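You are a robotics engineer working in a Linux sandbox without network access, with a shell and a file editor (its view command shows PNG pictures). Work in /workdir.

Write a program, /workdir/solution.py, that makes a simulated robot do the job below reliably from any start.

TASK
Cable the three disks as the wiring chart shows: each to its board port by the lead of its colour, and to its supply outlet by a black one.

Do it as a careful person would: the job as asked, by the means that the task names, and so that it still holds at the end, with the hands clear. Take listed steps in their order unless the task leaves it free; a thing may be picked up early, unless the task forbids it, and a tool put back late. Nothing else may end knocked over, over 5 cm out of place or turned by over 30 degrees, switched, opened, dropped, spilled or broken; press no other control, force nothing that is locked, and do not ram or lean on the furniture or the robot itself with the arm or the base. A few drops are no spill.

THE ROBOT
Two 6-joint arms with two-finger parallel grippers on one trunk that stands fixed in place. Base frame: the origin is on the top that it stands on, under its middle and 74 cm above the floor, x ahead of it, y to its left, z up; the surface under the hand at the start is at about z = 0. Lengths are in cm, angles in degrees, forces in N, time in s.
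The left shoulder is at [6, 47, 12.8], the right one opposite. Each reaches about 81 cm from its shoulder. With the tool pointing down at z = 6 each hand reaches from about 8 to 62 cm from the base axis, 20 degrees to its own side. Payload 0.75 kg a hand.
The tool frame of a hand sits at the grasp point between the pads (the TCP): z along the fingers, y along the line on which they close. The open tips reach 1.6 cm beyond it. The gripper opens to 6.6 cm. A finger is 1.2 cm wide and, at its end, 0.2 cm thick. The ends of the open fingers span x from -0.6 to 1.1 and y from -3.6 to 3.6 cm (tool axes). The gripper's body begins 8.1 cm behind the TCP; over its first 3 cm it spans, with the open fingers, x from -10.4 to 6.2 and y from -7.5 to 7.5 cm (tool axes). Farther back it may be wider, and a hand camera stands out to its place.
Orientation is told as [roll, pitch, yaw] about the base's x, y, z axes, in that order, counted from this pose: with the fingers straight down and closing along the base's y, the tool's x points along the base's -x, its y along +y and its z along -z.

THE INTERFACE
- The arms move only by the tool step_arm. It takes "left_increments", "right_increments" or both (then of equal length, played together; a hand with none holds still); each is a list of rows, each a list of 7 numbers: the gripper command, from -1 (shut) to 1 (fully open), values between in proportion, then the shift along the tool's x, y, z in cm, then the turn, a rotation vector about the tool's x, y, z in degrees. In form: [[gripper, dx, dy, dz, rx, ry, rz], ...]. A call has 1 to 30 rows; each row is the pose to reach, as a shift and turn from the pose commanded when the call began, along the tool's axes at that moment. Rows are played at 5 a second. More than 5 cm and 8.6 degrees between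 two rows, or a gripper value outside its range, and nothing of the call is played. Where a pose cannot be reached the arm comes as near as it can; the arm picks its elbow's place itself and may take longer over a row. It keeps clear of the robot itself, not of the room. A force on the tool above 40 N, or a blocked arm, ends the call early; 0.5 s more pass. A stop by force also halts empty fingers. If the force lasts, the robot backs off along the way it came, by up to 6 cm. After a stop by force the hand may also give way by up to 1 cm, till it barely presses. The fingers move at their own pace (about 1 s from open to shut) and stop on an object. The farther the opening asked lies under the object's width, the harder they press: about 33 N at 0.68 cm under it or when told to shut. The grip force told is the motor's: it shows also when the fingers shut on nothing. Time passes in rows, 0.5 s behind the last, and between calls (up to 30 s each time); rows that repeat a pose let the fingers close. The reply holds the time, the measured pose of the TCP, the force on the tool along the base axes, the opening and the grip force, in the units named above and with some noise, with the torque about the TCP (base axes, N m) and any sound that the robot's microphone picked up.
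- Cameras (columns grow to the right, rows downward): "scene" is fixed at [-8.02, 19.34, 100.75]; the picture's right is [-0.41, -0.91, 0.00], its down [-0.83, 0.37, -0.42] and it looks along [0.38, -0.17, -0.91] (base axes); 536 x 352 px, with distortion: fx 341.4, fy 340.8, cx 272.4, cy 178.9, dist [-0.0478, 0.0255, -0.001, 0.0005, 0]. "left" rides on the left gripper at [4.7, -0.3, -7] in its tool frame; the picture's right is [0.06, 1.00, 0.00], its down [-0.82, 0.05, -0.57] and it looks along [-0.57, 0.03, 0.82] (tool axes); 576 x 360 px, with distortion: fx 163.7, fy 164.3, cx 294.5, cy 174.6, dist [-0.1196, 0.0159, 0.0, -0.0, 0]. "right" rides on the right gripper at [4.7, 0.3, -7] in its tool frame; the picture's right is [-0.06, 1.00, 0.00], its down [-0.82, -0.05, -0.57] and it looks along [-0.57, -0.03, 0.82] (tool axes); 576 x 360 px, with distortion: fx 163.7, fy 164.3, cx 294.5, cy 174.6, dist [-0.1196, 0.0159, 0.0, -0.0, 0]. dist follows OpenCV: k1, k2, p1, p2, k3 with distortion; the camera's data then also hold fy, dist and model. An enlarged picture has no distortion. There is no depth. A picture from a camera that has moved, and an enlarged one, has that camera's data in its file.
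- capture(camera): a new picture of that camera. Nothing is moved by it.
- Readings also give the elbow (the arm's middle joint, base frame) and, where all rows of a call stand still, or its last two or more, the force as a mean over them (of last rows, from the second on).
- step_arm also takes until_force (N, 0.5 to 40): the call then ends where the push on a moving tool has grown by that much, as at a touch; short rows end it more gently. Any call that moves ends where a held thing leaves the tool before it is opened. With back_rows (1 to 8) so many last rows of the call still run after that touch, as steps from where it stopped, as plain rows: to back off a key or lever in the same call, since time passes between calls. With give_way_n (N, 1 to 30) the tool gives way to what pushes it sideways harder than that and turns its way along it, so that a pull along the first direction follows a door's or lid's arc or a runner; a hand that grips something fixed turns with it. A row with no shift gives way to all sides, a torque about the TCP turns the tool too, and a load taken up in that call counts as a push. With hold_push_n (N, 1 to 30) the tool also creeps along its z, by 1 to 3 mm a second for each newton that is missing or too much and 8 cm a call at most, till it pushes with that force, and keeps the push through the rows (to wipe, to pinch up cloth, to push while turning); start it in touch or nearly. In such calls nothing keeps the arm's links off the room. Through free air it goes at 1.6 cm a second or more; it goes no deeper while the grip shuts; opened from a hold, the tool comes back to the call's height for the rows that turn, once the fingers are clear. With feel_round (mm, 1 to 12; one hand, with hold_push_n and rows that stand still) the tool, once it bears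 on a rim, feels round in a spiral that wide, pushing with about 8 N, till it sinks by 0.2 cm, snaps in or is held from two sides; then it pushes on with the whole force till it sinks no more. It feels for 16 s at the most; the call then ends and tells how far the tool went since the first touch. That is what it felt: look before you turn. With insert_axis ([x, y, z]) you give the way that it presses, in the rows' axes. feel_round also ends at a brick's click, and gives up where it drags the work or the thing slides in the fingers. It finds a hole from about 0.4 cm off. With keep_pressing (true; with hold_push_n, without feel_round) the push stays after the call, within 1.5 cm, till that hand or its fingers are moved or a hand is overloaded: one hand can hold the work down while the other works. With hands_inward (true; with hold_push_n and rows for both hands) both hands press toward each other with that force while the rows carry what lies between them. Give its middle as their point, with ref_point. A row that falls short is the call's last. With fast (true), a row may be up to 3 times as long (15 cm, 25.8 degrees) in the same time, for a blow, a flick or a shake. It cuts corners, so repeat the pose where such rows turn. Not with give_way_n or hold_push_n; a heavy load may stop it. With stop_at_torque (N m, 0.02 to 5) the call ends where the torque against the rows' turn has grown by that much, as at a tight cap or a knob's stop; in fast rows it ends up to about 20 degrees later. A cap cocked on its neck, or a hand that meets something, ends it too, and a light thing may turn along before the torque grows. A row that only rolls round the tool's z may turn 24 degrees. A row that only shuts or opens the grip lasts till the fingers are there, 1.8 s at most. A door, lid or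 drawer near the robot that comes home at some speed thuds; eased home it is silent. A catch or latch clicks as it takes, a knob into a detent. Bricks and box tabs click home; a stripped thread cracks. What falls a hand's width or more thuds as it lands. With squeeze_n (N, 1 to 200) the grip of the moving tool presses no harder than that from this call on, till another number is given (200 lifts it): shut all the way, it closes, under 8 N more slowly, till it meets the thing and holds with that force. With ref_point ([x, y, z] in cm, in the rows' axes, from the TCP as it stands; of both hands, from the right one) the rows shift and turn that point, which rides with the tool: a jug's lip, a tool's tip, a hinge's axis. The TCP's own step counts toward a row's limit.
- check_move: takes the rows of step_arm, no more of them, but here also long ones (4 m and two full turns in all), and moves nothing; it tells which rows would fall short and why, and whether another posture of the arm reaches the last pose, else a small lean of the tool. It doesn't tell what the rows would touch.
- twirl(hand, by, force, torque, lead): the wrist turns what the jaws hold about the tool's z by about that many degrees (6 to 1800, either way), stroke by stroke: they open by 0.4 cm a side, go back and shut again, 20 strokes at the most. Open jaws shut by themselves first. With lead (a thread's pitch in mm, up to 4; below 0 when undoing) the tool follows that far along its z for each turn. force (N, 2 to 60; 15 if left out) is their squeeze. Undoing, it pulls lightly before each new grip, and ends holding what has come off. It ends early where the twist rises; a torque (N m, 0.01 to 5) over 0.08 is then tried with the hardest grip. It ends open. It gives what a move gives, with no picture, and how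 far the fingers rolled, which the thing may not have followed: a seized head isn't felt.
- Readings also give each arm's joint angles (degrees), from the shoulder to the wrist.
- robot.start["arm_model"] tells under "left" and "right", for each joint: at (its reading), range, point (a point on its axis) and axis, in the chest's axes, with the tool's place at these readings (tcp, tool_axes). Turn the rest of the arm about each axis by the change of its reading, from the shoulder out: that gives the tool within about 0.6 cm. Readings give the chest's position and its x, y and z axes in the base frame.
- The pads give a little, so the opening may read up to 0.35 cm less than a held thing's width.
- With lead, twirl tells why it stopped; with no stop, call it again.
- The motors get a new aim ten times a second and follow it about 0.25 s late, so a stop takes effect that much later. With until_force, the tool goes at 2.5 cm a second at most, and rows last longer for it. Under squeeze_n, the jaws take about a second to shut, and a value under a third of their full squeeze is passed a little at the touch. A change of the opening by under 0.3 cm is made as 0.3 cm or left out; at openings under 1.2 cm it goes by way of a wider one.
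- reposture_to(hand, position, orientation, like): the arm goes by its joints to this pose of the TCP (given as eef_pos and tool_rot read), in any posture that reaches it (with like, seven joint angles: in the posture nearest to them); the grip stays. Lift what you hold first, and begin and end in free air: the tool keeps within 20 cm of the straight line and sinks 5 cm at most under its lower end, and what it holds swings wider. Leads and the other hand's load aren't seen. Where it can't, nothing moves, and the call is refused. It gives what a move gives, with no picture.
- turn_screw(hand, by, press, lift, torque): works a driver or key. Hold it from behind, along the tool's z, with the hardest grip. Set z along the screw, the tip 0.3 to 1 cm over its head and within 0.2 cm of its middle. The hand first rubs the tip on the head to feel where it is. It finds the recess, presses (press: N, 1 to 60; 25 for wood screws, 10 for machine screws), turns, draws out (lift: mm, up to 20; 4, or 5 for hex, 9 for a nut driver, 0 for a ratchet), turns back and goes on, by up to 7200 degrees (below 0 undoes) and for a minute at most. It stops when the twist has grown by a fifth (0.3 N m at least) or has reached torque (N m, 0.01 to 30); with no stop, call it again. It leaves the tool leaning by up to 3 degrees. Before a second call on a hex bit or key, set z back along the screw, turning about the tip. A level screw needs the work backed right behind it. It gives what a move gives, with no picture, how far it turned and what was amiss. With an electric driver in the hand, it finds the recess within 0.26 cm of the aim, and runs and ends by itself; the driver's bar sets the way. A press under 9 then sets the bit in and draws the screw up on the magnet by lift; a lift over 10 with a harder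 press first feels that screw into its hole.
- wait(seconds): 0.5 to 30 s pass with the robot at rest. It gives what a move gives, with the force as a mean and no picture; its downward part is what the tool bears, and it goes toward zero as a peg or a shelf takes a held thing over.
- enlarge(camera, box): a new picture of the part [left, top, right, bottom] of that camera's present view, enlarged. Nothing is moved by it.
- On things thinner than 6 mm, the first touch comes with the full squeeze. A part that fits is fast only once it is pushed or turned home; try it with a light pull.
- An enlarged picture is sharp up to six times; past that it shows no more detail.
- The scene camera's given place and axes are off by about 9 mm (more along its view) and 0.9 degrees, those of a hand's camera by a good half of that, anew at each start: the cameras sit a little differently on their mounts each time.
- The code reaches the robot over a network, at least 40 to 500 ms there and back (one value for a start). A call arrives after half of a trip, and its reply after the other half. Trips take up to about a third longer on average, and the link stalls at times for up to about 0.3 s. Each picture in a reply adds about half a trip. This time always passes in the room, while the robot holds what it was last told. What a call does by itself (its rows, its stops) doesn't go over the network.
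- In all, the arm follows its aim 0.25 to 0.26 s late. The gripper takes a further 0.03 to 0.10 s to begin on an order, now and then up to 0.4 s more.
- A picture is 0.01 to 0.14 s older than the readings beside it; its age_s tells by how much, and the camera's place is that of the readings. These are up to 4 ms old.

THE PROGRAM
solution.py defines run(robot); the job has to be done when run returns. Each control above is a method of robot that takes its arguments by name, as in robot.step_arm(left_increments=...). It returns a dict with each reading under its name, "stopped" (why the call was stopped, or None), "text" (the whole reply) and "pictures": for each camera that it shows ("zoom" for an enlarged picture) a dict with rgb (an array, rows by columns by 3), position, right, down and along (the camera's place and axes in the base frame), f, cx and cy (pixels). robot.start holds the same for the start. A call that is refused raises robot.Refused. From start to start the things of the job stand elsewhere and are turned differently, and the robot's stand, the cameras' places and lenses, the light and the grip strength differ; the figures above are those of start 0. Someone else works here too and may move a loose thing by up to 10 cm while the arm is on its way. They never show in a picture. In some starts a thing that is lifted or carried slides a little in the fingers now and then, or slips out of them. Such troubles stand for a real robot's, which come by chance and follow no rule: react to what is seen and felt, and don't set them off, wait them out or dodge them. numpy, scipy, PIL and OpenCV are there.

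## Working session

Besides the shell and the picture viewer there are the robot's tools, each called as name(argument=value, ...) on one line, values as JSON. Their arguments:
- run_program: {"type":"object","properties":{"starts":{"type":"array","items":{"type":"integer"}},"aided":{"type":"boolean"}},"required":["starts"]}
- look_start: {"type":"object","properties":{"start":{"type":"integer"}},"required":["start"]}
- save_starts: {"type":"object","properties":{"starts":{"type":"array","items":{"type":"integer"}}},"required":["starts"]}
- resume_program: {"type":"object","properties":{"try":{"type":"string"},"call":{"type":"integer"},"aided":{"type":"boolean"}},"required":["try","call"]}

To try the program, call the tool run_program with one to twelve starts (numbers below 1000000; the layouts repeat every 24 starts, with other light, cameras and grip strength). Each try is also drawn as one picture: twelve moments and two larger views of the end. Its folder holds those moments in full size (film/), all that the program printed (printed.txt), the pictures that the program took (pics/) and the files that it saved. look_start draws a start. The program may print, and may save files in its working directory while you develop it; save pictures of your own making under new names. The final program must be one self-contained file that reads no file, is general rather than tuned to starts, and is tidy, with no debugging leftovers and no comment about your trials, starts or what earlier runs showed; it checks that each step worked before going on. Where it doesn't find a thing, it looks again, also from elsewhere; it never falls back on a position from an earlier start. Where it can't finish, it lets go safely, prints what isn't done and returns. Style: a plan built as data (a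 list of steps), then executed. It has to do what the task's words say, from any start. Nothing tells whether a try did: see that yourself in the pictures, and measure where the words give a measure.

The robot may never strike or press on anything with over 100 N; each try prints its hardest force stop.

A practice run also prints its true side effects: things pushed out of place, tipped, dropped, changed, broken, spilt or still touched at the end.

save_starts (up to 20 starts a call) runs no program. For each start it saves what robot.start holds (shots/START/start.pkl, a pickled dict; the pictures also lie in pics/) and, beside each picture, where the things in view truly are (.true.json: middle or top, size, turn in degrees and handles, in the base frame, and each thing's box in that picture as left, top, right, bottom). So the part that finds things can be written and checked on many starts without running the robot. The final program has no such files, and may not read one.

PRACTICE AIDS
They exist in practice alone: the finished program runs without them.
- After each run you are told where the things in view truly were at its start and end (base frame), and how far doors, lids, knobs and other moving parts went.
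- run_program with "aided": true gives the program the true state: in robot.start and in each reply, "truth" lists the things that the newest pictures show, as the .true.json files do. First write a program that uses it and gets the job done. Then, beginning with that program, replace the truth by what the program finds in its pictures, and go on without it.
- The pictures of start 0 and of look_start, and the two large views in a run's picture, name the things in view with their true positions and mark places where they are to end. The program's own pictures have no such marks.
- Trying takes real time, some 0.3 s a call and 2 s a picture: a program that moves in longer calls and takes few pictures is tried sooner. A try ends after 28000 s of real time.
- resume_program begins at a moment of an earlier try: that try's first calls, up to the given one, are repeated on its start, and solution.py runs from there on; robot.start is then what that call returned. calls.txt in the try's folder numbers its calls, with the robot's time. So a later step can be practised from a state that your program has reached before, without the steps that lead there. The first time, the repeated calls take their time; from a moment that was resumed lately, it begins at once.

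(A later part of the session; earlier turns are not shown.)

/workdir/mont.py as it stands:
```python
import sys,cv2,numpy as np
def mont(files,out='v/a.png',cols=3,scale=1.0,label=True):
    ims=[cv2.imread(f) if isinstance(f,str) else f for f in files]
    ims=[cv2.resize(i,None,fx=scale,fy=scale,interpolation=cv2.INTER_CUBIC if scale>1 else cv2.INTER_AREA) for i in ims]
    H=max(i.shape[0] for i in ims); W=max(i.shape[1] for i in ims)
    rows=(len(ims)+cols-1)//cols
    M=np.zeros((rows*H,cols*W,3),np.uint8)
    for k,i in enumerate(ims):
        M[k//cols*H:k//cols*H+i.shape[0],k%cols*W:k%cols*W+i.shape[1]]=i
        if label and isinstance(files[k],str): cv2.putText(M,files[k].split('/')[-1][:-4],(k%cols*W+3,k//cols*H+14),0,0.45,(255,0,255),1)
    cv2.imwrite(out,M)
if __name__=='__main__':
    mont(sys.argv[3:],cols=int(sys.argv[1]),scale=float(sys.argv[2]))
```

```bash
cd /workdir && cat src/75_taking.py
```

```text
# ---------------------------------------------------------------- taking hold of a lead

HELD_SPREAD = (0.3, 0.2, 0.3, 3 * DEG, 4 * DEG, 2 * DEG)
CLOSE_SPREAD = (0.5, 0.5, 0.5, 5 * DEG, 3 * DEG, 4 * DEG)
HANDED_SPREAD = (0.25, 0.25, 0.25, 2 * DEG, 3 * DEG, 2 * DEG)
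HALF_TURN = pose(rotation=rot_z(math.pi))
# Shifts of a lifted plug along the tray's depth, away from the tray's middle, and upward.
SWINGS = ((12, 0, 0), (-12, 0, 0), (12, 0, 0), (-12, 0, 0), (0, 0, 1), (0, 17, 2), (11, 17, 2), (-11, 17, 2), (0, 15, 2), (0, 12, 7))


def gripping(slant=SLANT, depth=0.25, turned=False, back=1.95):
    """The hand's pose in the frame of a plug, with the pads on its narrow sides."""
    R = rot_y(-slant) @ rot_z(math.pi * turned)
    return pose(np.array([-depth, 0, -back]) - R[:, 2] * TIP, R)


GRIP = gripping()


def between_pads(grip):
    """The point on a plug's axis at which the pads bear on it."""
    return apply(grip, (0, 0, TIP - 0.2)) * (0, 0, 1)


def squared(place):
    """The pose in the hand of a plug at this place, once the pads have centred it."""
    pads = between_pads(inverse(place))
    return pose(apply(place, pads) * (1, 0, 1), axes(place[:3, 2] * (1, 0, 1), (0, place[1, 1], 0))) @ pose(-pads)


def upright(middle, azimuth):
    """The pose of a plug with its nose down, for a hand that points toward the azimuth."""
    return pose(middle, pointing(azimuth, 0)) @ inverse(MIDDLE)


def backed(hand, distance):
    return hand @ pose((0, 0, -distance))


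def raised(T, height):
    return shifted(T, UP * height)


def around(place, half):
    return apply(place @ MIDDLE, cube((0, 0, 0), half))


def reach(arm, hand):
    """The joint angles for a pose of the hand that is close by."""
    path = arm.track([hand], slack=0)
    if path is None:
        raise Trouble(f"the {arm.side} arm can't reach")
    return path[-1]


def straight_to(arm, hand, start):
    """Joint angles along a straight line from the pose start to the pose hand, or None."""
    paths = (arm.track([start], angles) for angles in arm.postures(hand))
    return next((path[::-1] for path in paths if path is not None), None)


def approach(arm, hand):
    """Joint angles along which the fingers come straight on to a pose, from as far back as they can; or None."""
    paths = (straight_to(arm, hand, backed(hand, distance)) for distance in (7, 4.5))
    return next((path for path in paths if path is not None), None)


def ease(angles):
    """0 for postures well away from a straight elbow and a straight wrist, below 0 near them."""
    angles = np.atleast_2d(angles) / DEG
    return min(angles[:, 2].min() - 45, 0) / 8 + min(np.abs(angles[:, 4]).min() - 20, 0) / 10


def check_grip(arm, kind, state):
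    """Feel that the fingers have shut on a plug's narrow sides."""
    if not (kind.nose_width if state == "pinched" else kind.width) - 0.33 < arm.width < kind.width + 0.1:
        raise Trouble(f"the {arm.side} hand has no good hold of the plug")


def check_hold(body, end):
    """See that the plug is in the fingers, and where. It may have slid or swivelled between the pads."""
    arm = end.arm
    check_grip(arm, end.kind, end.state)
    picture = body.peer(arm, around(end.plug, (0.6, 2.2, 2.3)))
    place, share = refit_plug(picture, end.colour, end.kind, end.plug, HELD_SPREAD, 0.9)
    pivot = arm.hand @ pose((0, 0, TIP - 0.3))
    for angle in (25, -25, 50, -50, 75, -75) * (share < 0.7):
        guess = pivot @ pose(rotation=rot_y(angle * DEG)) @ inverse(pivot) @ end.plug
        swivelled, better = refit_plug(picture, end.colour, end.kind, guess, HELD_SPREAD, 0.5)
        if better - 0.15 > share:
            place, share = swivelled, better - 0.15
    note("hold", arm.width, share, difference(end.plug, place) / U6, apply(inverse(place) @ arm.hand, (0, 0, TIP)))
    if share < 0.4:
        raise Trouble(f"the plug isn't where the {arm.side} hand should have it")
    end.become(end.state, arm, inverse(arm.hand) @ place)


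def at_rest(body, arm, end, place, error, spread=CLOSE_SPREAD):
    """The pose of a plug within error of place, once two sightings agree; else the mean of several."""
    seen = [place]
    for _ in range(6):
        picture = body.look(arm, around(seen[-1], (0.6, 1.8 + error, 1.8 + error)))
        place, share = refit_plug(picture, end.colour, end.kind, seen[-1], spread, error)
        note("close in", share, difference(seen[-1], place) / U6)
        if share < 0.4:
            raise Trouble("the plug isn't where it was")
        if np.linalg.norm(middle_of(place) - middle_of(seen[-1])) < 0.25:
            return place
        seen.append(place)
        error = max(error, 1.2)
        body.wait(0.7)
    return shifted(place, np.mean([middle_of(T) for T in seen[1:]], 0) - middle_of(place))


def on_table(body, arm, end, place, error):
    """The pose of a plug that lies within error of place, no lower than the table allows."""
    place = at_rest(body, arm, end, place, error, LYING_SPREAD)
    lowest = end.kind.thickness / 2 - 0.1 + 0.05 * (body.room.doubt % 4)
    return raised(place, max(lowest - middle_of(place)[2], 0))


def in_other_hand(body, arm, end, place, error):
    """The pose of a plug that the other hand holds out; where it doesn't show clearly, as that hand has seen it."""
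    picture = body.peer(arm, around(place, (0.6, 1.8 + error, 1.8 + error)))
    seen, share = refit_plug(picture, end.colour, end.kind, place, HANDED_SPREAD, 0.6)
    note("close in", share, difference(place, seen) / U6)
    return seen if share > 0.5 and np.linalg.norm(middle_of(seen) - middle_of(end.plug)) < 0.9 else place


def ease_off(body, arm):
    """Take the load off fingertips that bear on the table."""
    for _ in range(4):
        if arm.force[2] > 9 and apply(arm.hand, (0, 0, TIP))[2] < 1:
            note("ease", apply(arm.hand, (0, 0, TIP)), arm.force)
            body.play({arm: [reach(arm, raised(arm.hand_at(arm.aim), 0.05))]}, hold=1)


def close_in(body, arm, end, place, grip, locate):
    """Bring the open fingers to a plug, which locate finds again on the way, and shut them. Returns its pose."""
    path = approach(arm, place @ grip)
    if path is None:
        raise Trouble(f"the {arm.side} arm can't reach the plug")
    body.travel({arm: path[0]})
    for distance, error in ((2.0, 1.5), (0.5, 0.9)):
        place = locate(body, arm, end, place, error)
        body.nudge(arm, backed(place @ grip, distance))
    body.nudge(arm, place @ grip, speed=0.4)
    ease_off(body, arm)
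    note("at grasp", difference(place @ grip, arm.hand) / U6, arm.force)
    body.grip(arm, 0)
    return place


def withdraw(body, arm, opening, back=6, up=3):
    """Open the fingers and draw the hand back and then up, as far as that goes."""
    def free(way):
        path = arm.track(way, slack=0.3)
        if path is None:
            return False
        clear = body.room.clearance({arm: path})
        return clear.min() > min(clear[0] - 0.2, 0.5)

    body.grip(arm, opening)
    arm.load, hand = np.zeros(3), arm.hand_at(arm.aim)
    ways = [[backed(hand, far * back), raised(backed(hand, far * back), high * up)]
            for far in (1, 0.7, 0.4, 0.2) for high in (1, 0.6, 0.3, 0)]
    body.glide(arm, *next(filter(free, ways), ways[-1]), speed=2.0)


def carry(body, arm, choices):
    """Move a hand on straight lines through the first of these lists of poses that is in reach and free."""
    for hands in choices:
        path = arm.track(hands, slack=0.5)
        if path is not None and len(path) > 3:
            clear = body.room.clearance({arm: path}, True)[3:]
            if (clear > min(clear[0] - 0.3, 1.5)).all():
                body.glide(arm, *hands)
                return True
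    return False


def draw_clear(body, arm):
    """Raise a hand as high as it goes, and toward the robot, so that its lead comes out from among the wiring."""
    hand, back = arm.hand_at(arm.aim), -body.room.tray[:3, 0]
    carry(body, arm, ([raised(hand, np.clip(22 - hand[2, 3], 0, 8)), shifted(hand, UP * (height - hand[2, 3]) + back * shift)]
                      for height, shift in itertools.product(range(56, 23, -4), (6, 12, 18)) if height > hand[2, 3]))


def lift(body, end):
    """Raise a plug till the other end just leaves the table, and swing it there, so that a lead
    that lies across this one slides off. Then raise it some more."""
    arm, tray = end.arm, body.room.tray
    plug = arm.hand_at(arm.aim) @ end.place
    inward = unit((arm.chain.shoulder - plug[:3, 3]) * (1, 1, 0))
    rises = ([raised(plug, 4), pose(plug[:3, 3] + part * (inward * shift + UP * (CABLE + 1.6 + 4.5 * math.sin(tilt * DEG))),
                                   plug[:3, :3] @ rot_y(part * tilt * DEG))]
             for part, shift, tilt in itertools.product((1, 0.75, 0.5, 0.3, 0.16), (0, 8, -8, 16), (50, 25, 0)))
    if not carry(body, arm, ([T @ inverse(end.place) for T in rise] for rise in rises)):
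        raise Trouble(f"the {arm.side} arm can't lift the lead")
    top, side = arm.hand_at(arm.aim), np.sign(apply(inverse(tray), plug[:3, 3])[1])
    for x, y, z in SWINGS:
        carry(body, arm, ([shifted(top, tray[:3, :3] @ (part * x, part * side * y, z))] for part in (1, 0.7, 0.4, 0)))


def pick(body, lead, end, arm, plug, grip, state):
    """Pick a plug off the table, and lift it till the other one hangs."""
    rest(body, body.other(arm))
    arm.opening = end.kind.width + 1.4
    place = close_in(body, arm, end, plug.place, grip, on_table)
    end.become(state, arm, squared(inverse(arm.hand) @ place))
    lead.other(end).become("hanging")
    check_hold(body, end)
    lift(body, end)


def drag(body, lead, end, arm, hand, shift, opening):
    """Draw a lead to where there is more room."""
    rest(body, body.other(arm))
    arm.opening = opening
    close_in(body, arm, end, hand, np.eye(4), lambda *_: hand)
    body.glide(arm, raised(hand, 3), raised(shifted(hand, shift), 3), raised(shifted(hand, shift), 1), speed=1.5)
    withdraw(body, arm, opening)


def dangling(body, end):
    """Joint angles, best first, in which a hand points down over the table, high enough for its lead to hang."""
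    room, arm, found = body.room, end.arm, []
    for x, y, turn in itertools.product((-17, -21, -25), (6, 12, 18, 24), (0, -30, 30)):
        point = np.array([apply(room.tray, (x, 0, 0))[0], -arm.chain.sign * y, CABLE + 8])
        for angles in arm.postures(pose(point, pointing(turn * DEG - outward(arm), 8 * DEG)))[:1]:
            margin = min(room.distances(point * (1, 1, 0.2), True) - 6, point[0] - TABLE_EDGE - 10, 2)
            found.append((margin + ease(angles) - np.abs(angles - arm.aim).sum() / 2, angles))
    return room.best_first(found)[:5]


def overturning(arm, angles):
    """By how much more than half a turn a hand must roll to get to these angles, which may drape its cable over it."""
    return max(abs((angles - arm.aim)[3::2].sum()) - math.pi, 0)


def holding_up(end, point, azimuth):
    """Joint angles in which a hand holds its plug nose up, so that the other one hangs at a point and faces the azimuth."""
    for tilt in np.array([30, 5, -20, 50, -45]) * DEG:
        top = pose(point + UP * (CABLE + 1.1 + 4.5 * math.cos(tilt)) - heading(azimuth) * 8.8 * math.sin(tilt),
                   pointing(azimuth, tilt - math.pi))
        for way in (top, top @ HALF_TURN):
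            for angles in end.arm.postures(way @ inverse(end.place)):
                if end.unwound({end.arm: angles[None]}, point)[0] > 0:
                    return angles
    return None


def meeting_places(body, end):
    """Joint angles, best first, in which a hand lets the other end of its lead hang before the other
    hand, each with the pose that this plug should then have."""
    room, holder, taker, found = body.room, end.arm, body.other(end.arm), []
    for x, y, z, turn in itertools.product((-17, -21, -25), (0, 6, 12, 18, -8), (11, 17), (0, -20, 20, -40, 40)):
        point = np.array([apply(room.tray, (x, 0, 0))[0], holder.chain.sign * y, z])
        azimuth = outward(holder) + turn * DEG
        holds = holding_up(end, point, azimuth)
        takes = [taker.postures(upright(point, azimuth + k * DEG) @ GRIP) for k in (-25, 0, 25)]
        if holds is not None and all(takes):
            takes = np.array([postures[0] for postures in takes])
            margin = min(room.clearance({taker: takes}, True).min(), room.distances(point) - 4,
                         room.clearance({holder: holds})[0] - 1.5, room.apart({holder: holds, taker: takes}).min() - 3)
            backdrop = room.backdrop(point + UP - heading(azimuth) * 0.6, point) if end.colour == "black" else 9
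            merit = ease(takes) + ease(holds) + min(margin, 4) + min(backdrop, 9) / 3 - overturning(holder, holds)
            found.append((merit - abs(turn) / 40 - abs(y - 6) / 30 - z / 15, (holds, upright(point, azimuth))))
    return room.best_first(found)


def dangle(body, lead, end, choices):
    """Take the hand with this end to one of choices, pairs of its joint angles and of the pose that the other end gets."""
    reached = body.travel(*({end.arm: angles} for angles, _ in choices[:5]))[end.arm]
    lead.other(end).become("hanging", None, next(place for angles, place in choices if angles is reached))
    note("meeting", middle_of(lead.other(end).place), yaw_of(lead.other(end).place) / DEG, reached / DEG)
    body.wait(2)


def hold_high(body, end):
    """Hold a lead so high that it comes off any cable that it may have come to rest on."""
    arm, x = end.arm, apply(body.room.tray, (-17, 0, 0))[0]
    postures = (holding_up(end, np.array([x, -arm.chain.sign * y, z]), outward(arm) + turn * DEG)
                for z, y, turn in itertools.product((27, 23), (8, 16), (0, -40, 40)))
    body.travel(*[{arm: angles} for angles in postures if angles is not None and overturning(arm, angles) < 1][:3])


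def hang(body, lead, end):
    """Hold one end up so that the other hangs still before the other hand."""
    rest(body, body.other(end.arm))
    if end.plug[2, 2] < -0.5:
        body.travel(*({end.arm: angles} for angles in dangling(body, end)))
    if lead.failures[take]:
        attempt(hold_high, body, end)
    dangle(body, lead, end, meeting_places(body, end))


def find_hanging(body, end, arm):
    """Find a plug that hangs, from views with plain table behind it."""
    room, middle, azimuth = body.room, middle_of(end.place), yaw_of(end.place) + math.pi
    views, pictures, best = [], [], (0.0, None)
    for turn, pitch, distance in itertools.product(range(-80, 81, 20), (12, 25, 38, 50), (23, 28)):
        hand = arm.watching(middle, azimuth + turn * DEG, pitch * DEG, distance)
        angles, eye = body.free_posture(arm, [hand], 0.0), (hand @ arm.mount)[:3, 3]
        if angles is not None:
            backdrop = room.backdrop(eye, middle) if end.colour == "black" else 9
            merit = min(backdrop, 9) - abs(turn) / 20 - abs(pitch - 34) / 9 - distance / 7
            views.append((merit, (angles, unit(eye - middle))))
    for angles, direction in room.best_first(views):
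        if len(pictures) == 6 or best[0] > 0.4:
            break
        if all(direction @ unit(picture.camera[:3, 3] - middle) < math.cos(24 * DEG) for picture in pictures):
            half = 5 if len(pictures) < 3 else 8
            body.travel({arm: angles})
            pictures.append(body.look(arm, cube(middle, half)))
            space = grid(middle, [1.6 * half] * 3, half / 15)
            space = space[(space[:, 2] > 3) & (apply(inverse(room.tray), space)[:, 0] < -5)]
            for earlier in pictures[-3:-1]:
                found = hanging_plug([earlier, pictures[-1]], end.colour, end.kind, end.place, space)
                note("hanging", found[0], middle_of(found[1]) - middle, found[1][:3, 2], wrap(yaw_of(found[1]) - azimuth, math.pi) / DEG)
                best = max(best, found, key=lambda fit: fit[0])
            pictures[-1].e.update(hung=best[1], guess=end.place, colour=end.colour, hkind=end.kind.name)
    if best[0] < 0.27:
        raise Trouble("the hanging plug is nowhere to be seen")
    return max(best[1], best[1] @ HALF_TURN, key=lambda place: access(body, arm, place) + place[:3, 0] @ end.place[:3, 0])


def access(body, arm, place):
    """How well a hand gets at a plug that hangs: above 0 where it does."""
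    room, path = body.room, approach(arm, place @ GRIP)
    if path is None:
        return -9
    return min(room.clearance({arm: path}).min() - 1.5, room.apart({arm: path}).min() - 1.5, ease(path) + 1.6)


def find_in_reach(body, lead, end, arm):
    """Hang a plug before a hand and find it; if it faces an awkward way, turn it."""
    upper = lead.other(end)
    hang(body, lead, upper)
    for _ in range(3):
        place, found = find_hanging(body, end, arm), []
        if access(body, arm, place) > 0:
            return place
        rest(body, arm)
        for turn, point in itertools.product(range(-75, 76, 15), grid(middle_of(end.place) + UP, (0, 5, 3), 5)):
            about = pose(point, rot_z(turn * DEG)) @ pose(-middle_of(place))
            for angles in upper.arm.postures(about @ upper.arm.hand_at(upper.arm.aim))[:1]:
                merit = 3 * access(body, arm, about @ place) + ease(angles) - np.abs(angles - upper.arm.aim).sum() / 3
                found.append((merit, (angles, about @ place)))
        dangle(body, lead, upper, body.room.best_first(found))
    raise Trouble(f"the {arm.side} arm can't get at the hanging plug")


def one_over_other(body, lead, upper):
    """Hold this end of a lead nose up, and the other one nose down a little over where it would hang."""
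    room, lower, found = body.room, lead.other(upper), []
    for (angles, place), height in itertools.product(meeting_places(body, upper)[:12], (3, 6, 10, 14)):
        for posture in lower.arm.postures(raised(place, height) @ GRIP)[:1]:
            margin = room.margins({upper.arm: angles[None], lower.arm: posture[None]}).min()
            found.append((min(margin, 1) - height / 5 + ease(posture) + ease(angles), {upper.arm: angles, lower.arm: posture}))
    body.travel(*room.best_first(found)[:4])


def ways_to_turn(room, lead, end):
    """Joint angles, best first, before and after a half turn of a hand that points at the other end of its lead."""
    arm, target, found = end.arm, lead.other(end).anchor({})[0], []
    for pitch, turn, distance in itertools.product((50, 65, 35), (0, -20, 20, -40, 40), (12, 10)):
        hand = backed(pose(target, pointing(turn * DEG - outward(arm), pitch * DEG)), distance)
        for before in arm.postures(hand @ HALF_TURN)[:1]:
            for after in arm.postures(hand, before):
                margins = room.margins({arm: np.linspace(before, after, 9)})
                if margins[:2].min() > -1.2:
                    found.append((min(margins.min(), 1) - abs(turn) / 60 - np.abs(after).sum() / 9, (before, after)))
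    return room.best_first(found)


def turn_over(body, lead, end):
    """Turn a plug from nose up to nose down so that no cable winds round the fingers; if need be, where there is more room."""
    if not ways_to_turn(body.room, lead, end):
        note("elsewhere")
        one_over_other(body, lead, end)
    ways = ways_to_turn(body.room, lead, end)
    if not ways:
        raise Trouble(f"the {end.arm.side} arm can't turn its plug over")
    for angles in ways[0]:
        body.travel({end.arm: angles})


def take(body, lead, end, arm):
    """Take a plug that hangs from the other hand by the whole lead."""
    place = find_in_reach(body, lead, end, arm)
    arm.opening = end.kind.width + 2.6
    place = close_in(body, arm, end, place, GRIP, at_rest)
    end.become("held", arm, squared(inverse(arm.hand) @ place))
    check_hold(body, end)


def handing_postures(body, lead, end, arm, state):
    """Joint angles, best first, in which a hand offers its plug to the other one.

    The hand at the cable's side is above the plug, so that the cable doesn't get to lie on it."""
    room, giver, other, grip, found = body.room, end.arm, lead.other(end), second_grip(end, state), []
    roll = HALF_TURN if (grip[0, 2] if state == "held" else end.place[2, 0]) > 0 else np.eye(4)
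    if other.state == "seated":
        places = itertools.product((-2, -6, -10), other.socket[1, 3] + np.arange(-12, 13, 6), (17, 22, 27))
    else:
        places = itertools.product((-17, -22), np.arange(-12, 13, 6) - room.tray[1, 3], (34, 39))
    for place, turn, tilt in itertools.product(places, range(-75, 76, 25), (-15, 10, 35, 60, 85)):
        azimuth = turn * DEG + outward(giver if state == "held" else arm)
        plug = pose(apply(room.tray, place), lying(azimuth) @ rot_y(tilt * DEG)) @ roll
        gives, takes = giver.postures(plug @ inverse(end.place)), arm.postures(plug @ grip)
        goals = {giver: gives[0], arm: takes[0]} if gives and takes else {}
        retreats = [each.track([backed(each.hand_at(angles), 6)], angles) for each, angles in goals.items()]
        if goals and all(retreat is not None for retreat in retreats):
            margin = min(room.clearance(goals)[0] - 2.5, room.clearance(goals, True)[0], lead.slack({giver: gives[0][None]}).min(),
                         room.apart({giver: gives[0], arm: retreats[1][-1]})[0])
            backdrop = room.backdrop((plug @ grip @ arm.mount)[:3, 3], middle_of(plug))
            merit = ease(gives[0]) + ease(takes[0]) + 2 * min(margin, 2) + min(backdrop, 6) / 3
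            merit -= 8 * max((plug @ grip)[2, 2] - 0.2, 0) * (state == "held")
            found.append((merit - np.abs(gives[0] - giver.aim).sum() / 6, gives[0]))
    return room.best_first(found)


def second_grip(end, state):
    """The grip with which a hand takes a plug next to the fingers that have it."""
    backs = -apply(inverse(end.place), [(-0.55, 0, TIP), (0.55, 0, TIP)])[:, 2]
    if state == "pinched":
        return gripping(165 * DEG, 0.0, True, np.clip(backs.min() - 0.38, 0.5, 1.5))
    return gripping(end.best_slant, back=np.clip(backs.max() + 0.7, 1.95, 2.5))


def hand_over(body, lead, end, arm, state):
    """Take a plug out of the other hand's fingers, which then let go."""
    giver = end.arm
    rest(body, arm)
    attempt(check_hold, body, end)
    if (end.place @ second_grip(end, state))[2, 2] > math.cos(102 * DEG):
        end.place = end.place @ HALF_TURN
    body.travel(*({giver: angles} for angles in handing_postures(body, lead, end, arm, state)[:5]))
    check_hold(body, end)
    note("handing", middle_of(end.plug), end.plug[:3, 2], giver.aim / DEG)
    if (end.place @ second_grip(end, state))[2, 2] > 0:
        raise Trouble("the plug has swivelled in the fingers")
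    arm.opening = end.kind.width + 1.6
    place = close_in(body, arm, end, end.plug, second_grip(end, state), in_other_hand)
    note("against giver", difference(end.plug, place) / U6, arm.width)
    if 0.12 < arm.width - end.kind.width < 0.5:  # shut on the other hand's fingertips
        body.grip(arm, end.kind.width + 1.6)
        body.nudge(arm, shifted(arm.hand, place[:3, 2] * (0.35 if state == "pinched" else -0.35)), speed=0.4)
        body.grip(arm, 0)
        note("again", difference(place @ second_grip(end, state), arm.hand) / U6, arm.width)
    check_grip(arm, end.kind, state)
    end.become(state, arm, squared(inverse(arm.hand) @ place))
    withdraw(body, giver, end.kind.width + 1.6, 8)
    rest(body, giver)
    check_hold(body, end)


def straighten(body, lead, end):
    """Draw a plug away from the other one till the cable is straight, for it keeps its bends."""
    arm, chord = end.arm, (end.anchor({}) - lead.other(end).anchor({}))[0]
    note("straighten", chord, end.plug[:3, 2], lead.other(end).plug[:3, 2])
    body.glide(arm, shifted(arm.hand_at(arm.aim), unit(chord) * (CABLE - 2 * STUB + 2.8) - chord), speed=1.0)
    note("straight", arm.force, lead.other(end).arm.force)
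    snapshot(body)


def let_go(body, lead, end, arm):
    """Let go of one end, so that it hangs from the other hand or from the other end's socket."""
    keeper = lead.other(end)
    if keeper.arm:
        one_over_other(body, lead, keeper)
        attempt(straighten, body, lead, end)
    end.become("hanging" if keeper.arm else "loose")
    withdraw(body, arm, OPEN if keeper.arm else end.kind.width + 1.5)
    rest(body, arm)
```

```bash
cd /workdir && cat src/65_survey.py | head -70; cat nt.sh; cat sp.py; ls; ls tries 2>/dev/null | tail -5
```

```text
# ---------------------------------------------------------------- getting to know the place

FINGER_BOX = [186, 66, 402, 201]
REST = np.array([12, -22, 105, 0, 88, 12]) * DEG


def rest(body, *arms):
    body.travel({arm: REST + arm.offsets for arm in arms})


def outward(arm):
    """The azimuth from the middle of the table to the arm's own side."""
    return -arm.chain.sign * 90 * DEG


def watch(body, arm, target, azimuth, pitch, distance, turns=(0, -20, 20, -45, 45, -75, 75)):
    """Bring the camera to about this view of a target. Tells whether there is such a view."""
    hands = (arm.watching(target, azimuth + turn * DEG, pitch + tilt * DEG, distance * stretch)
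             for stretch in (1, 1.2, 0.85, 1.45) for tilt in (0, -12, 12, -25, 25) for turn in turns)
    angles = body.free_posture(arm, hands, 1.0)
    if angles is not None:
        body.travel({arm: angles})
    return angles is not None


def sight_tray(body, arm, picture):
    """Find the tray in a picture and use that to correct the arm's model. Tells whether it did."""
    room, share = body.room, 0.0
    if any(sighting[0] is arm for sighting in body.sightings):
        tray, share = refit_tray(picture, room.tray, 1.0, 2 * DEG)
    if share < 0.55:
        tray, share = find_tray(picture, picture.on_level(picture.size / 2, 4)[:2])
    if share < 0.55:
        return False
    body.sightings.append((arm, arm.reading, arm.joints, inverse(picture.camera) @ tray))
    room.tray = calibrate(body.arms, body.sightings, tray if room.tray is None else room.tray)
    return True


def tray_points(tray):
    return apply(tray, cube((0, 0, 6), (12, 17, 6)))


def locate_tray(body):
    """Look for the tray from above, in one place after another."""
    for arm, x, y in ((body.right, 28, -8), (body.left, 28, 4), (body.right, 28, -24), (body.left, 28, 18),
                      (body.right, 16, -14), (body.left, 16, 8), (body.right, 40, -14)):
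        if watch(body, arm, (x, y, 0), 0, 0, 40):
            if sight_tray(body, arm, body.look(arm, cube((x, y, 0), (13, 34, 0)))):
                return
            rest(body, arm)
    raise Trouble("the tray is nowhere to be seen")


def check_tray(body):
    """See with the scene camera that the tray hasn't been moved; if it has, take up its new place.

    The first sighting tells how that camera sits on its mount."""
    room, corners = body.room, tray_points(body.room.tray)
    picture = body.overlook(apply(room.tray, cube((0, 0, 4), (20, 25, 4))))
    seen, share = find_tray(picture, room.tray[:2, 3])
    if share > 0.65 and body.scene is None:
        body.scene = room.tray @ inverse(seen) @ picture.camera
    elif share > 0.65:
        move = pose((*apply(seen, (0, 0, 4))[:2], room.tray[2, 3]), rot_z(yaw_of(seen))) @ inverse(room.tray)
        note("tray", share, np.linalg.norm(apply(move, corners) - corners, axis=1).max())
        if np.linalg.norm(apply(move, corners) - corners, axis=1).max() > 1.2:
            room.tray = move @ room.tray
            for end in body.seated():
                end.place = move @ end.place
#!/bin/sh
# nt.sh DIR from to [pattern-to-drop]
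awk -F/ -v a=$2 -v b=$3 '$1>=a && $1<=b' /workdir/runs/$1/notes.txt | grep -v -E "${4:-TRUTH|err |push }" | sed -E 's/ +/ /g; s/\[ /[/g; s/t=[0-9]+ real=[0-9]+ cpu=[0-9]+//; s/the //g' | cut -c1-${5:-150}
import cv2,glob,sys
from mont import mont
ims=[]
for a in sys.argv[2:]:
    n,ts=a.split(':'); fs=sorted(glob.glob(f'runs/{sys.argv[1]}_start{n}/snap_*.jpg'))
    for t in map(int,ts.split(',')):
        f=min(fs,key=lambda f:abs(int(f.split('snap_')[1][:4])-t))
        im=((cv2.imread(f)/255.)**0.6*255).astype('uint8'); cv2.putText(im,n+':'+f.split('snap_')[1][:-4],(3,14),0,0.5,(255,0,255),1); ims.append(im)
mont(ims,cols=3)
__pycache__
armfit.py
ba0.py
ba1.pkl
ba1.py
ba2.pkl
ba2.py
build.sh
cal_all.pkl
chk.py
dev.py
e1.py
e10.py
e11.py
e2.py
e3.py
e4.py
e5.py
e6.py
e7.py
e8.py
e9.py
ed.py
ff.py
final_candidate_a.py
geo.py
holds.pkl
hv.py
l4.sh
layouts.pkl
lg.sh
lib0.py
mont.py
nt.sh
pics
ps.py
ps2.py
pv.py
runs
s1.txt
s2.txt
shots
sim.py
sim2.py
sim_all.txt
sn.sh
solution.py
sp.py
src
src_024
src_025
src_029
src_030
src_034
src_036
src_037
src_038
src_042
src_044
start0
strip.py
t1.py
t10.py
t11.py
t12.py
t13.py
t14.py
t15.py
t16.py
t17.py
t18.py
t19.py
t2.py
t20.py
t21.py
t22.py
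t23.py
t24.py
t25.py
t26.py
t27.py
t28.py
t29.py
t3.py
t30.py
t31.py
t32.py
t33.py
t34.py
t35.py
t4.py
t40.py
t41.py
t42.py
t43.py
t44.py
t45.py
t46.py
t47.py
t48.py
t49.py
t5.py
t50.py
t51.py
t52.py
t53.py
t54.py
t55.py
t6.py
t60.py
t61.py
t62.py
t62a.txt
t63.py
t64.py
t7.py
t8.py
t9.py
traym.py
v
vw.py
wd.py
x1.py
x10.py
x11.py
x12.py
x13.py
x14.py
x2.py
x3.py
x4.py
x5.py
x6.py
x7.py
x8.py
x9.py
xc.py
xlib.py
```

```bash
cd /workdir && ./nt.sh 044_start374 1050 1260 | tail -60; ls runs/044_start374 | head -80; ls runs/044_start374/film
```

```text
1068/473/100 SCAN  [('blat', 0.82, 0.01, 26.0, -20.0), ('blaw', 0.82, 0.0, 14.0, -20.0)]
1068/473/100 PICK right supply outlet 1 100 
1073/475/101 close in 0.92 [-0.18 -0.02 0.19 -1.28 -3.91 -0.01]
1076/477/102 close in 0.98 [0.03 0.01 -0. -0.58 7.88 -0.88]
1079/479/102 ease [26.4 -20.3 0.61] [-2.4 -1.8 10.3]
1080/480/102 at grasp [-0.02 0.12 -0.13 -0.41 -0.23 -0.54] [5. -3.6 8.9]
1082/482/103 hold 1.48 0.99 [-0.12 0.01 0.04 -0.32 0.28 0.53] [0.13 0.01 -2.32]
1110/494/103 TAKE left power socket of disk 1 103 
1125/496/103 meeting [11.46 18. 11. ] 50.0 [96.68 34.18 51.4 75.15 -47.02 96.34]
1140/502/105 hanging 0.53 [-2.75 0.76 -0.27] [-0.17 0.1 -0.98] -14.96
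1143/504/106 close in 1.0 [0.12 -0.11 -0.28 2.68 4.78 1.13]
1145/506/107 close in 0.98 [-0. 0. 0.01 -0.05 -0.12 -0.1 ]
1148/508/108 close in 0.9 [0.08 0.01 -0.04 0.02 0.4 -0.03]
1150/510/108 at grasp [-0.08 0.06 -0.06 -0.11 -0.02 -0.01] [1.6 -0.4 5.4]
1152/512/109 hold 2.38 0.96 [-0.03 -0. -0. 0.06 0.61 0.05] [-0.32 -0. -2.04]
1152/513/109 PLUG_IN left power socket of disk 1 109 
1169/516/109 stage True [1.88 6.63 -0.49 9. 9.81 4.19 5.85 8.04]
1172/517/109 stage True [1.43 6.4 -1.7 9. 9.6 4.4 9.52 9.27]
1172/517/109 stage True [5.36 6.6 -0.65 9. 9.39 4.61 8.35 10.02]
1184/519/109 above [('held', array([8.89, 9.1 , 30.25])), ('held', array([9.89, -2.9 , 32.25]))]
1184/520/109 tray 0.81 0.06
1187/522/110 hold 2.38 0.7 [-0.28 -0.04 0.13 0.09 2.04 0.39] [0.04 0.03 -2.16]
1187/523/111 socket 0.76 [0.04 -0.02 -0.11 0.07 -0.11 0.08]
1187/523/111 spot (0, 0)
1200/530/111 pull 8 [0. 0.11 -0.56 -0.65 0.29 -0.06] [0.1 1. -5.5]
1201/531/111 pull 16 [-0.18 0.15 -1.27 -0.36 -0.49 -0.14] [0.7 -3.4 -6.1]
1202/533/112 hold 2.38 0.82 [-0. 0.08 0. 0.22 0.03 0.56] [0.04 -0.05 -2.17]
1202/534/113 socket 0.8 [0.04 -0.01 -0.11 0.1 -0.06 0.13]
1202/534/113 spot (-0.1, 0)
1212/540/113 heard: snap plug_in
1224/544/113 !! heard: pop plug_in
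1229/546/113 PLUG_IN right supply outlet 1 113 
1236/548/113 above [('seated', array([8.84, 9.1 , 17.36])), ('held', array([-2.05, -4.51, 26.22]))]
1236/549/113 tray 0.76 7.0
1236/549/113 !! black lead from power socket of disk 1 to supply outlet 1: tray has been moved
1239/552/114 hold 1.48 0.87 [-0.12 0.01 0.06 -0.2 -5.05 0.2 ] [0.04 0. -2.39]
1244/556/114 tray 0.74 0.02
1244/556/114 PLUG_IN right supply outlet 1 114 
1246/557/114 above [('seated', array([8.84, 9.1 , 17.36])), ('held', array([-2.05, -4.51, 26.22]))]
1246/558/114 tray 0.75 0.04
1250/560/115 hold 1.48 0.87 [-0. 0. 0. 0.12 -0.3 -0.12] [0.03 -0.01 -2.39]
1250/561/116 socket 0.67 [-0.02 0.08 -0.18 0.17 0.4 0.1 ]
1250/561/116 spot (0, 0)
calls.txt
film
film.png
log.pkl
notes.txt
pics
printed.txt
snap_0138_pick.jpg
snap_0174_take.jpg
snap_0230_plug_in.jpg
snap_0275_plug_in.jpg
snap_0322_pick.jpg
snap_0357_take.jpg
snap_0421_plug_in.jpg
snap_0466_plug_in.jpg
snap_0516_pick.jpg
snap_0556_hand_over.jpg
snap_0590_take.jpg
snap_0636_plug_in.jpg
snap_0680_hand_over.jpg
snap_0717_plug_in.jpg
snap_0766_pick.jpg
snap_0802_take.jpg
snap_0856_plug_in.jpg
snap_0896_plug_in.jpg
snap_0915_pick.jpg
snap_0962_pick.jpg
snap_1017_drag.jpg
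snap_1110_pick.jpg
snap_1152_take.jpg
snap_1229_plug_in.jpg
snap_1236_plug_in.jpg
snap_1276_plug_in.jpg
snap_1325_pick.jpg
snap_1380_take.jpg
snap_1423_plug_in.jpg
snap_1458_hand_over.jpg
snap_1497_plug_in.jpg
solution.py
00_0s.png
01_57s.png
02_95s.png
03_161s.png
04_253s.png
05_355s.png
06_556s.png
07_730s.png
08_911s.png
09_1125s.png
10_1318s.png
11_1571s.png
```

```bash
cd /workdir && ./nt.sh 044_start381 1120 1290 | tail -50; cat xlib.py; cat wd.py
```

```text
1124/507/114 hold 2.37 0.93 [0.08 -0.01 -0.02 0.13 1.12 0.74] [0.28 -0.01 -1.12]
1124/507/114 handing [8.5 12.31 37.43] [0.36 -0.3 0.88] [70.42 32.51 72.25 123.83 80.57 66.88]
1138/510/115 close in 0.83 [-0.08 0.01 -0.29 -0.41 -0.47 -0.11]
1140/512/116 close in 0.66 [0.02 -0.02 -0. 0.11 2.37 0.17]
1143/514/116 at grasp [-0.13 0.05 -0.09 0.11 -0. 0. ] [1.9 8.4 -2.8]
1144/515/116 against giver [-0.09 -0.04 -0.31 -0.2 1.99 -0.15] 2.37
1158/520/117 hold 2.37 1.0 [-0.06 0.01 0.01 -0.07 0.85 0.56] [-0.11 -0.01 -2.39]
1158/521/117 TAKE right supply outlet 1 117 
1161/522/117 meeting [9.36 8. 17. ] -70.0 [96.74 -26.05 113.09 -105.59 26.96 -77.01]
1173/527/119 hanging 0.41 [1.64 2.22 1.03] [0.2 0.15 -0.97] -2.7
1181/529/120 close in 0.69 [-0.58 -0.01 0.38 0.36 -0.19 0.96]
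1182/531/121 close in 0.8 [-0.03 -0.02 0. -0.01 -1.42 3.06]
1185/533/122 close in 0.97 [0.43 -0.05 -0.24 0.23 2.58 0.24]
1186/535/123 close in 0.98 [-0.03 -0. 0.02 -0.09 0.51 -0.14]
1190/537/123 at grasp [-0.09 0.1 0.06 -0.33 -0.17 0.18] [-4. -12. -0.9]
1191/539/124 hold 1.5 0.79 [0.21 0.02 -0.1 0.36 -1.66 0.91] [-0.65 -0.02 -1.89]
1191/540/124 PLUG_IN left power socket of disk 1 124 
1207/543/124 stage True [7.66 5.05 9.36 9. 8.95 5.05 3.2 10.22]
1210/544/124 stage True [10.16 5.96 9.19 9. 7.82 6.18 3.19 11.27]
1213/545/124 stage True [10.04 8.12 6.76 9. 6.65 7.35 7.48 11.62]
1218/547/124 above [('held', array([8.89, 9.1 , 30.25])), ('held', array([12.89, -5.9 , 29.24]))]
1218/548/124 tray 0.86 0.02
1222/550/125 hold 2.37 0.94 [-0.04 0.01 0. -0.49 -3.41 0.83] [-0.21 -0. -2.39]
1222/551/126 socket 0.75 [-0.03 0.14 -0.07 0.08 -0.12 0.02]
1222/551/126 spot (0, 0)
1238/560/126 heard: snap plug_in
1247/564/126 ASTRAY [('l', array([36., -6., 91., 53., 23., -31.]), array([28., 24., -14., 62., -71., -49.])), ('r', array([30., 5., 91., 46., 62., -73
1247/564/126 !! black lead from power socket of disk 1 to supply outlet 1: stopped in row 15 (left hand): force on tool passed its limit at 40 N (read
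1249/567/127 hold 1.47 0.86 [-0.09 -0.02 0.05 -0.15 -0.26 0.18] [-0.56 0.01 -1.93]
1253/569/127 RESYNC left False [70. 9. 79. 117. -55. -83.] [-0. -0. -0. -1. -0. 1.]
1262/573/127 tray 0.84 13.88
1262/573/127 !! check_tray: tray has been moved
1262/573/127 PLUG_IN right supply outlet 1 127 
1262/573/127 RESYNC right False [30. 5. 90. 46. 63. -73.] [0. 0. -0. -0. -0. -0.]
1273/576/127 above [('seated', array([8.91, 9.25, 17.32])), ('held', array([-2.05, -4.51, 26.21]))]
1273/577/127 tray 0.76 0.3
1277/579/128 hold 1.47 0.85 [0.05 -0.02 -0.02 0.83 -0.21 0.54] [-0.62 0.01 -1.91]
1277/580/129 socket 0.7 [-0.08 -0.01 -0.15 -0.05 0.49 -0. ]
1277/580/129 spot (0, 0)


import pickle,time,os
np.set_printoptions(precision=2,suppress=True,linewidth=200)
LOG=[]; TAG=['']; NOW=[0.0]; BODY=[None]; T0=time.time()
U6=np.array([1,1,1,DEG,DEG,DEG])
def clock(): return f't={NOW[0]:.0f} real={time.time()-T0:.0f} cpu={time.process_time():.0f}'
def wrap(a, period=2 * math.pi): return (a + period / 2) % period - period / 2
_call=Body.call
def call(self,control,**a):
    BODY[0]=self; r=_call(self,control,**a); NOW[0]=r.get('t',NOW[0]); self.last=r; CALLS[0]+=1
    for l in r['text'].split('\n'):
        if l.startswith('heard'): (note if l=='heard: snap' else print)(l,TAG[0])
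    if NOW[0]>CAP: raise Enough
    return r
class Enough(BaseException): pass
CAP=2400
Body.call=call
_look=Body.peer
def look(self,arm,*a,**k):
    p=_look(self,arm,*a,**k)
    LOG.append(dict(side=arm.side,reading=arm.reading,joints=arm.joints,width=arm.width,camera=p.camera,hand=arm.hand,t=NOW[0],
        data=dict(png=cv2.imencode('.png',np.asarray(p.rgb,np.uint8))[1],f=p.f,cx=p.centre[0],cy=p.centre[1]),covered=np.packbits(p.covered),tag=TAG[0],truth=self.last.get('truth')))
    p.e=LOG[-1]; return p
Body.peer=look
LAY=[None]
def dump(body,name='log.pkl'):
    pickle.dump(dict(log=LOG,tray=body.room.tray,chart=body.room.chart,layout=LAY[0],arms={a.side:dict(offsets=a.offsets,bend=a.bend,mount=a.mount,given=a.given_mount) for a in body.arms}),open(name,'wb'))
NOTES=open('notes.txt','w'); _print=print; CALLS=[0]
def note(*a): _print(f'{NOW[0]:.0f}/{CALLS[0]}/{len(LOG)}',*[round(float(x),2) if isinstance(x,(float,np.floating)) else x for x in a],file=NOTES,flush=True)
def print(*a): note('!!',*a); _print(f'{NOW[0]:.0f}',*[str(x).replace('the ','').replace(' socket of','')[:150] for x in a])
def snapshot(body,trouble=False):
    lens=body.robot.start['pictures']['scene']; p=apply(inverse(camera_pose(lens)),apply(body.room.tray,(-4,0,10))); u,v=p[:2]/p[2]*lens['f']+(lens['cx'],lens['cy'])
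    u,v=np.clip(u,140,396),np.clip(v,92,260)
    r=body.robot.enlarge(camera='scene',box=[u-140,v-92,u+140,v+92]); CALLS[0]+=1
    cv2.imwrite(f'snap_{NOW[0]:04.0f}_{TAG[0]}.jpg',np.asarray(r['pictures']['zoom']['rgb'],np.uint8)[...,::-1])
    note('TRUTH',' '.join(t['name'][:3]+':'+','.join(f'{x:.0f}' if k<2 else f'{x:.1f}' for k,x in enumerate(apply(inverse(body.room.tray),t['centre']))) for t in r.get('truth') or [] if 'plug' in t['name']))
_refit=refit_plug
def refit_plug(picture,colour,kind,guess,spread,error):
    r=_refit(picture,colour,kind,guess,spread,error); picture.e.update(kind=kind.name,sunk=len(kind.outlines)==1,guess=guess,place=r[0],share=r[1],colour=colour); return r
_scan=scan_table
def scan_table(body,*a):
    TAG[0]='scan'; _scan(body,*a)
    note('SCAN',clock(),[(p.colour[:3]+p.kind.name[0],round(p.score,2),round(float(p.crowding),2),*middle_of(p.place)[:2].round().tolist()) for p in body.plugs])
    if LAY[0] is None:
        LAY[0]=(body.room.tray,body.room.chart,[]); note('TRAY',body.room.tray[:3,3],yaw_of(body.room.tray)/DEG)
    LAY[0][2].extend((p.score,p.colour,p.kind.name,p.place) for p in body.plugs)
_run=run
def run(robot):
    watchdog(4900)
    try: _run(robot)
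    except (Enough,KeyboardInterrupt): print('ENOUGH')
    finally: print('END',clock(),dict(BODY[0].heard)); dump(BODY[0])


import threading,os,_thread,sys
def watchdog(limit):
    def bark():
        threading.Event().wait(limit); sys.stdout.write('WATCHDOG\n'); sys.stdout.flush(); _thread.interrupt_main()
        threading.Event().wait(60); os._exit(1)
    threading.Thread(target=bark,daemon=True).start()
```

```bash
cd /workdir && python3 sp.py 044 374:1152,1229,1236 381:1191,1247,1300; ls runs/044_start381/snap* | tail -8; sed -n 535,550p runs/044_start374/calls.txt | cut -c1-200; ls runs/044_start374/pics | wc -l
```

```text
runs/044_start381/snap_1158_hand_over.jpg
runs/044_start381/snap_1191_take.jpg
runs/044_start381/snap_1247_plug_in.jpg
runs/044_start381/snap_1302_plug_in.jpg
runs/044_start381/snap_1348_pick.jpg
runs/044_start381/snap_1380_take.jpg
runs/044_start381/snap_1433_plug_in.jpg
runs/044_start381/snap_1470_plug_in.jpg
535 1205.6 s step_arm
536 1206.8 s step_arm
537 1208.2 s step_arm
538 1209.7 s step_arm
539 1211.1 s step_arm
540 1212.5 s step_arm
541 1214.1 s step_arm
542 1215.5 s step_arm
543 1218.6 s step_arm
544 1223.8 s step_arm
545 1228.6 s step_arm
546 1228.8 s enlarge
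547 1232.9 s step_arm
548 1236.5 s step_arm
549 1236.6 s enlarge
550 1237.1 s enlarge
410
```

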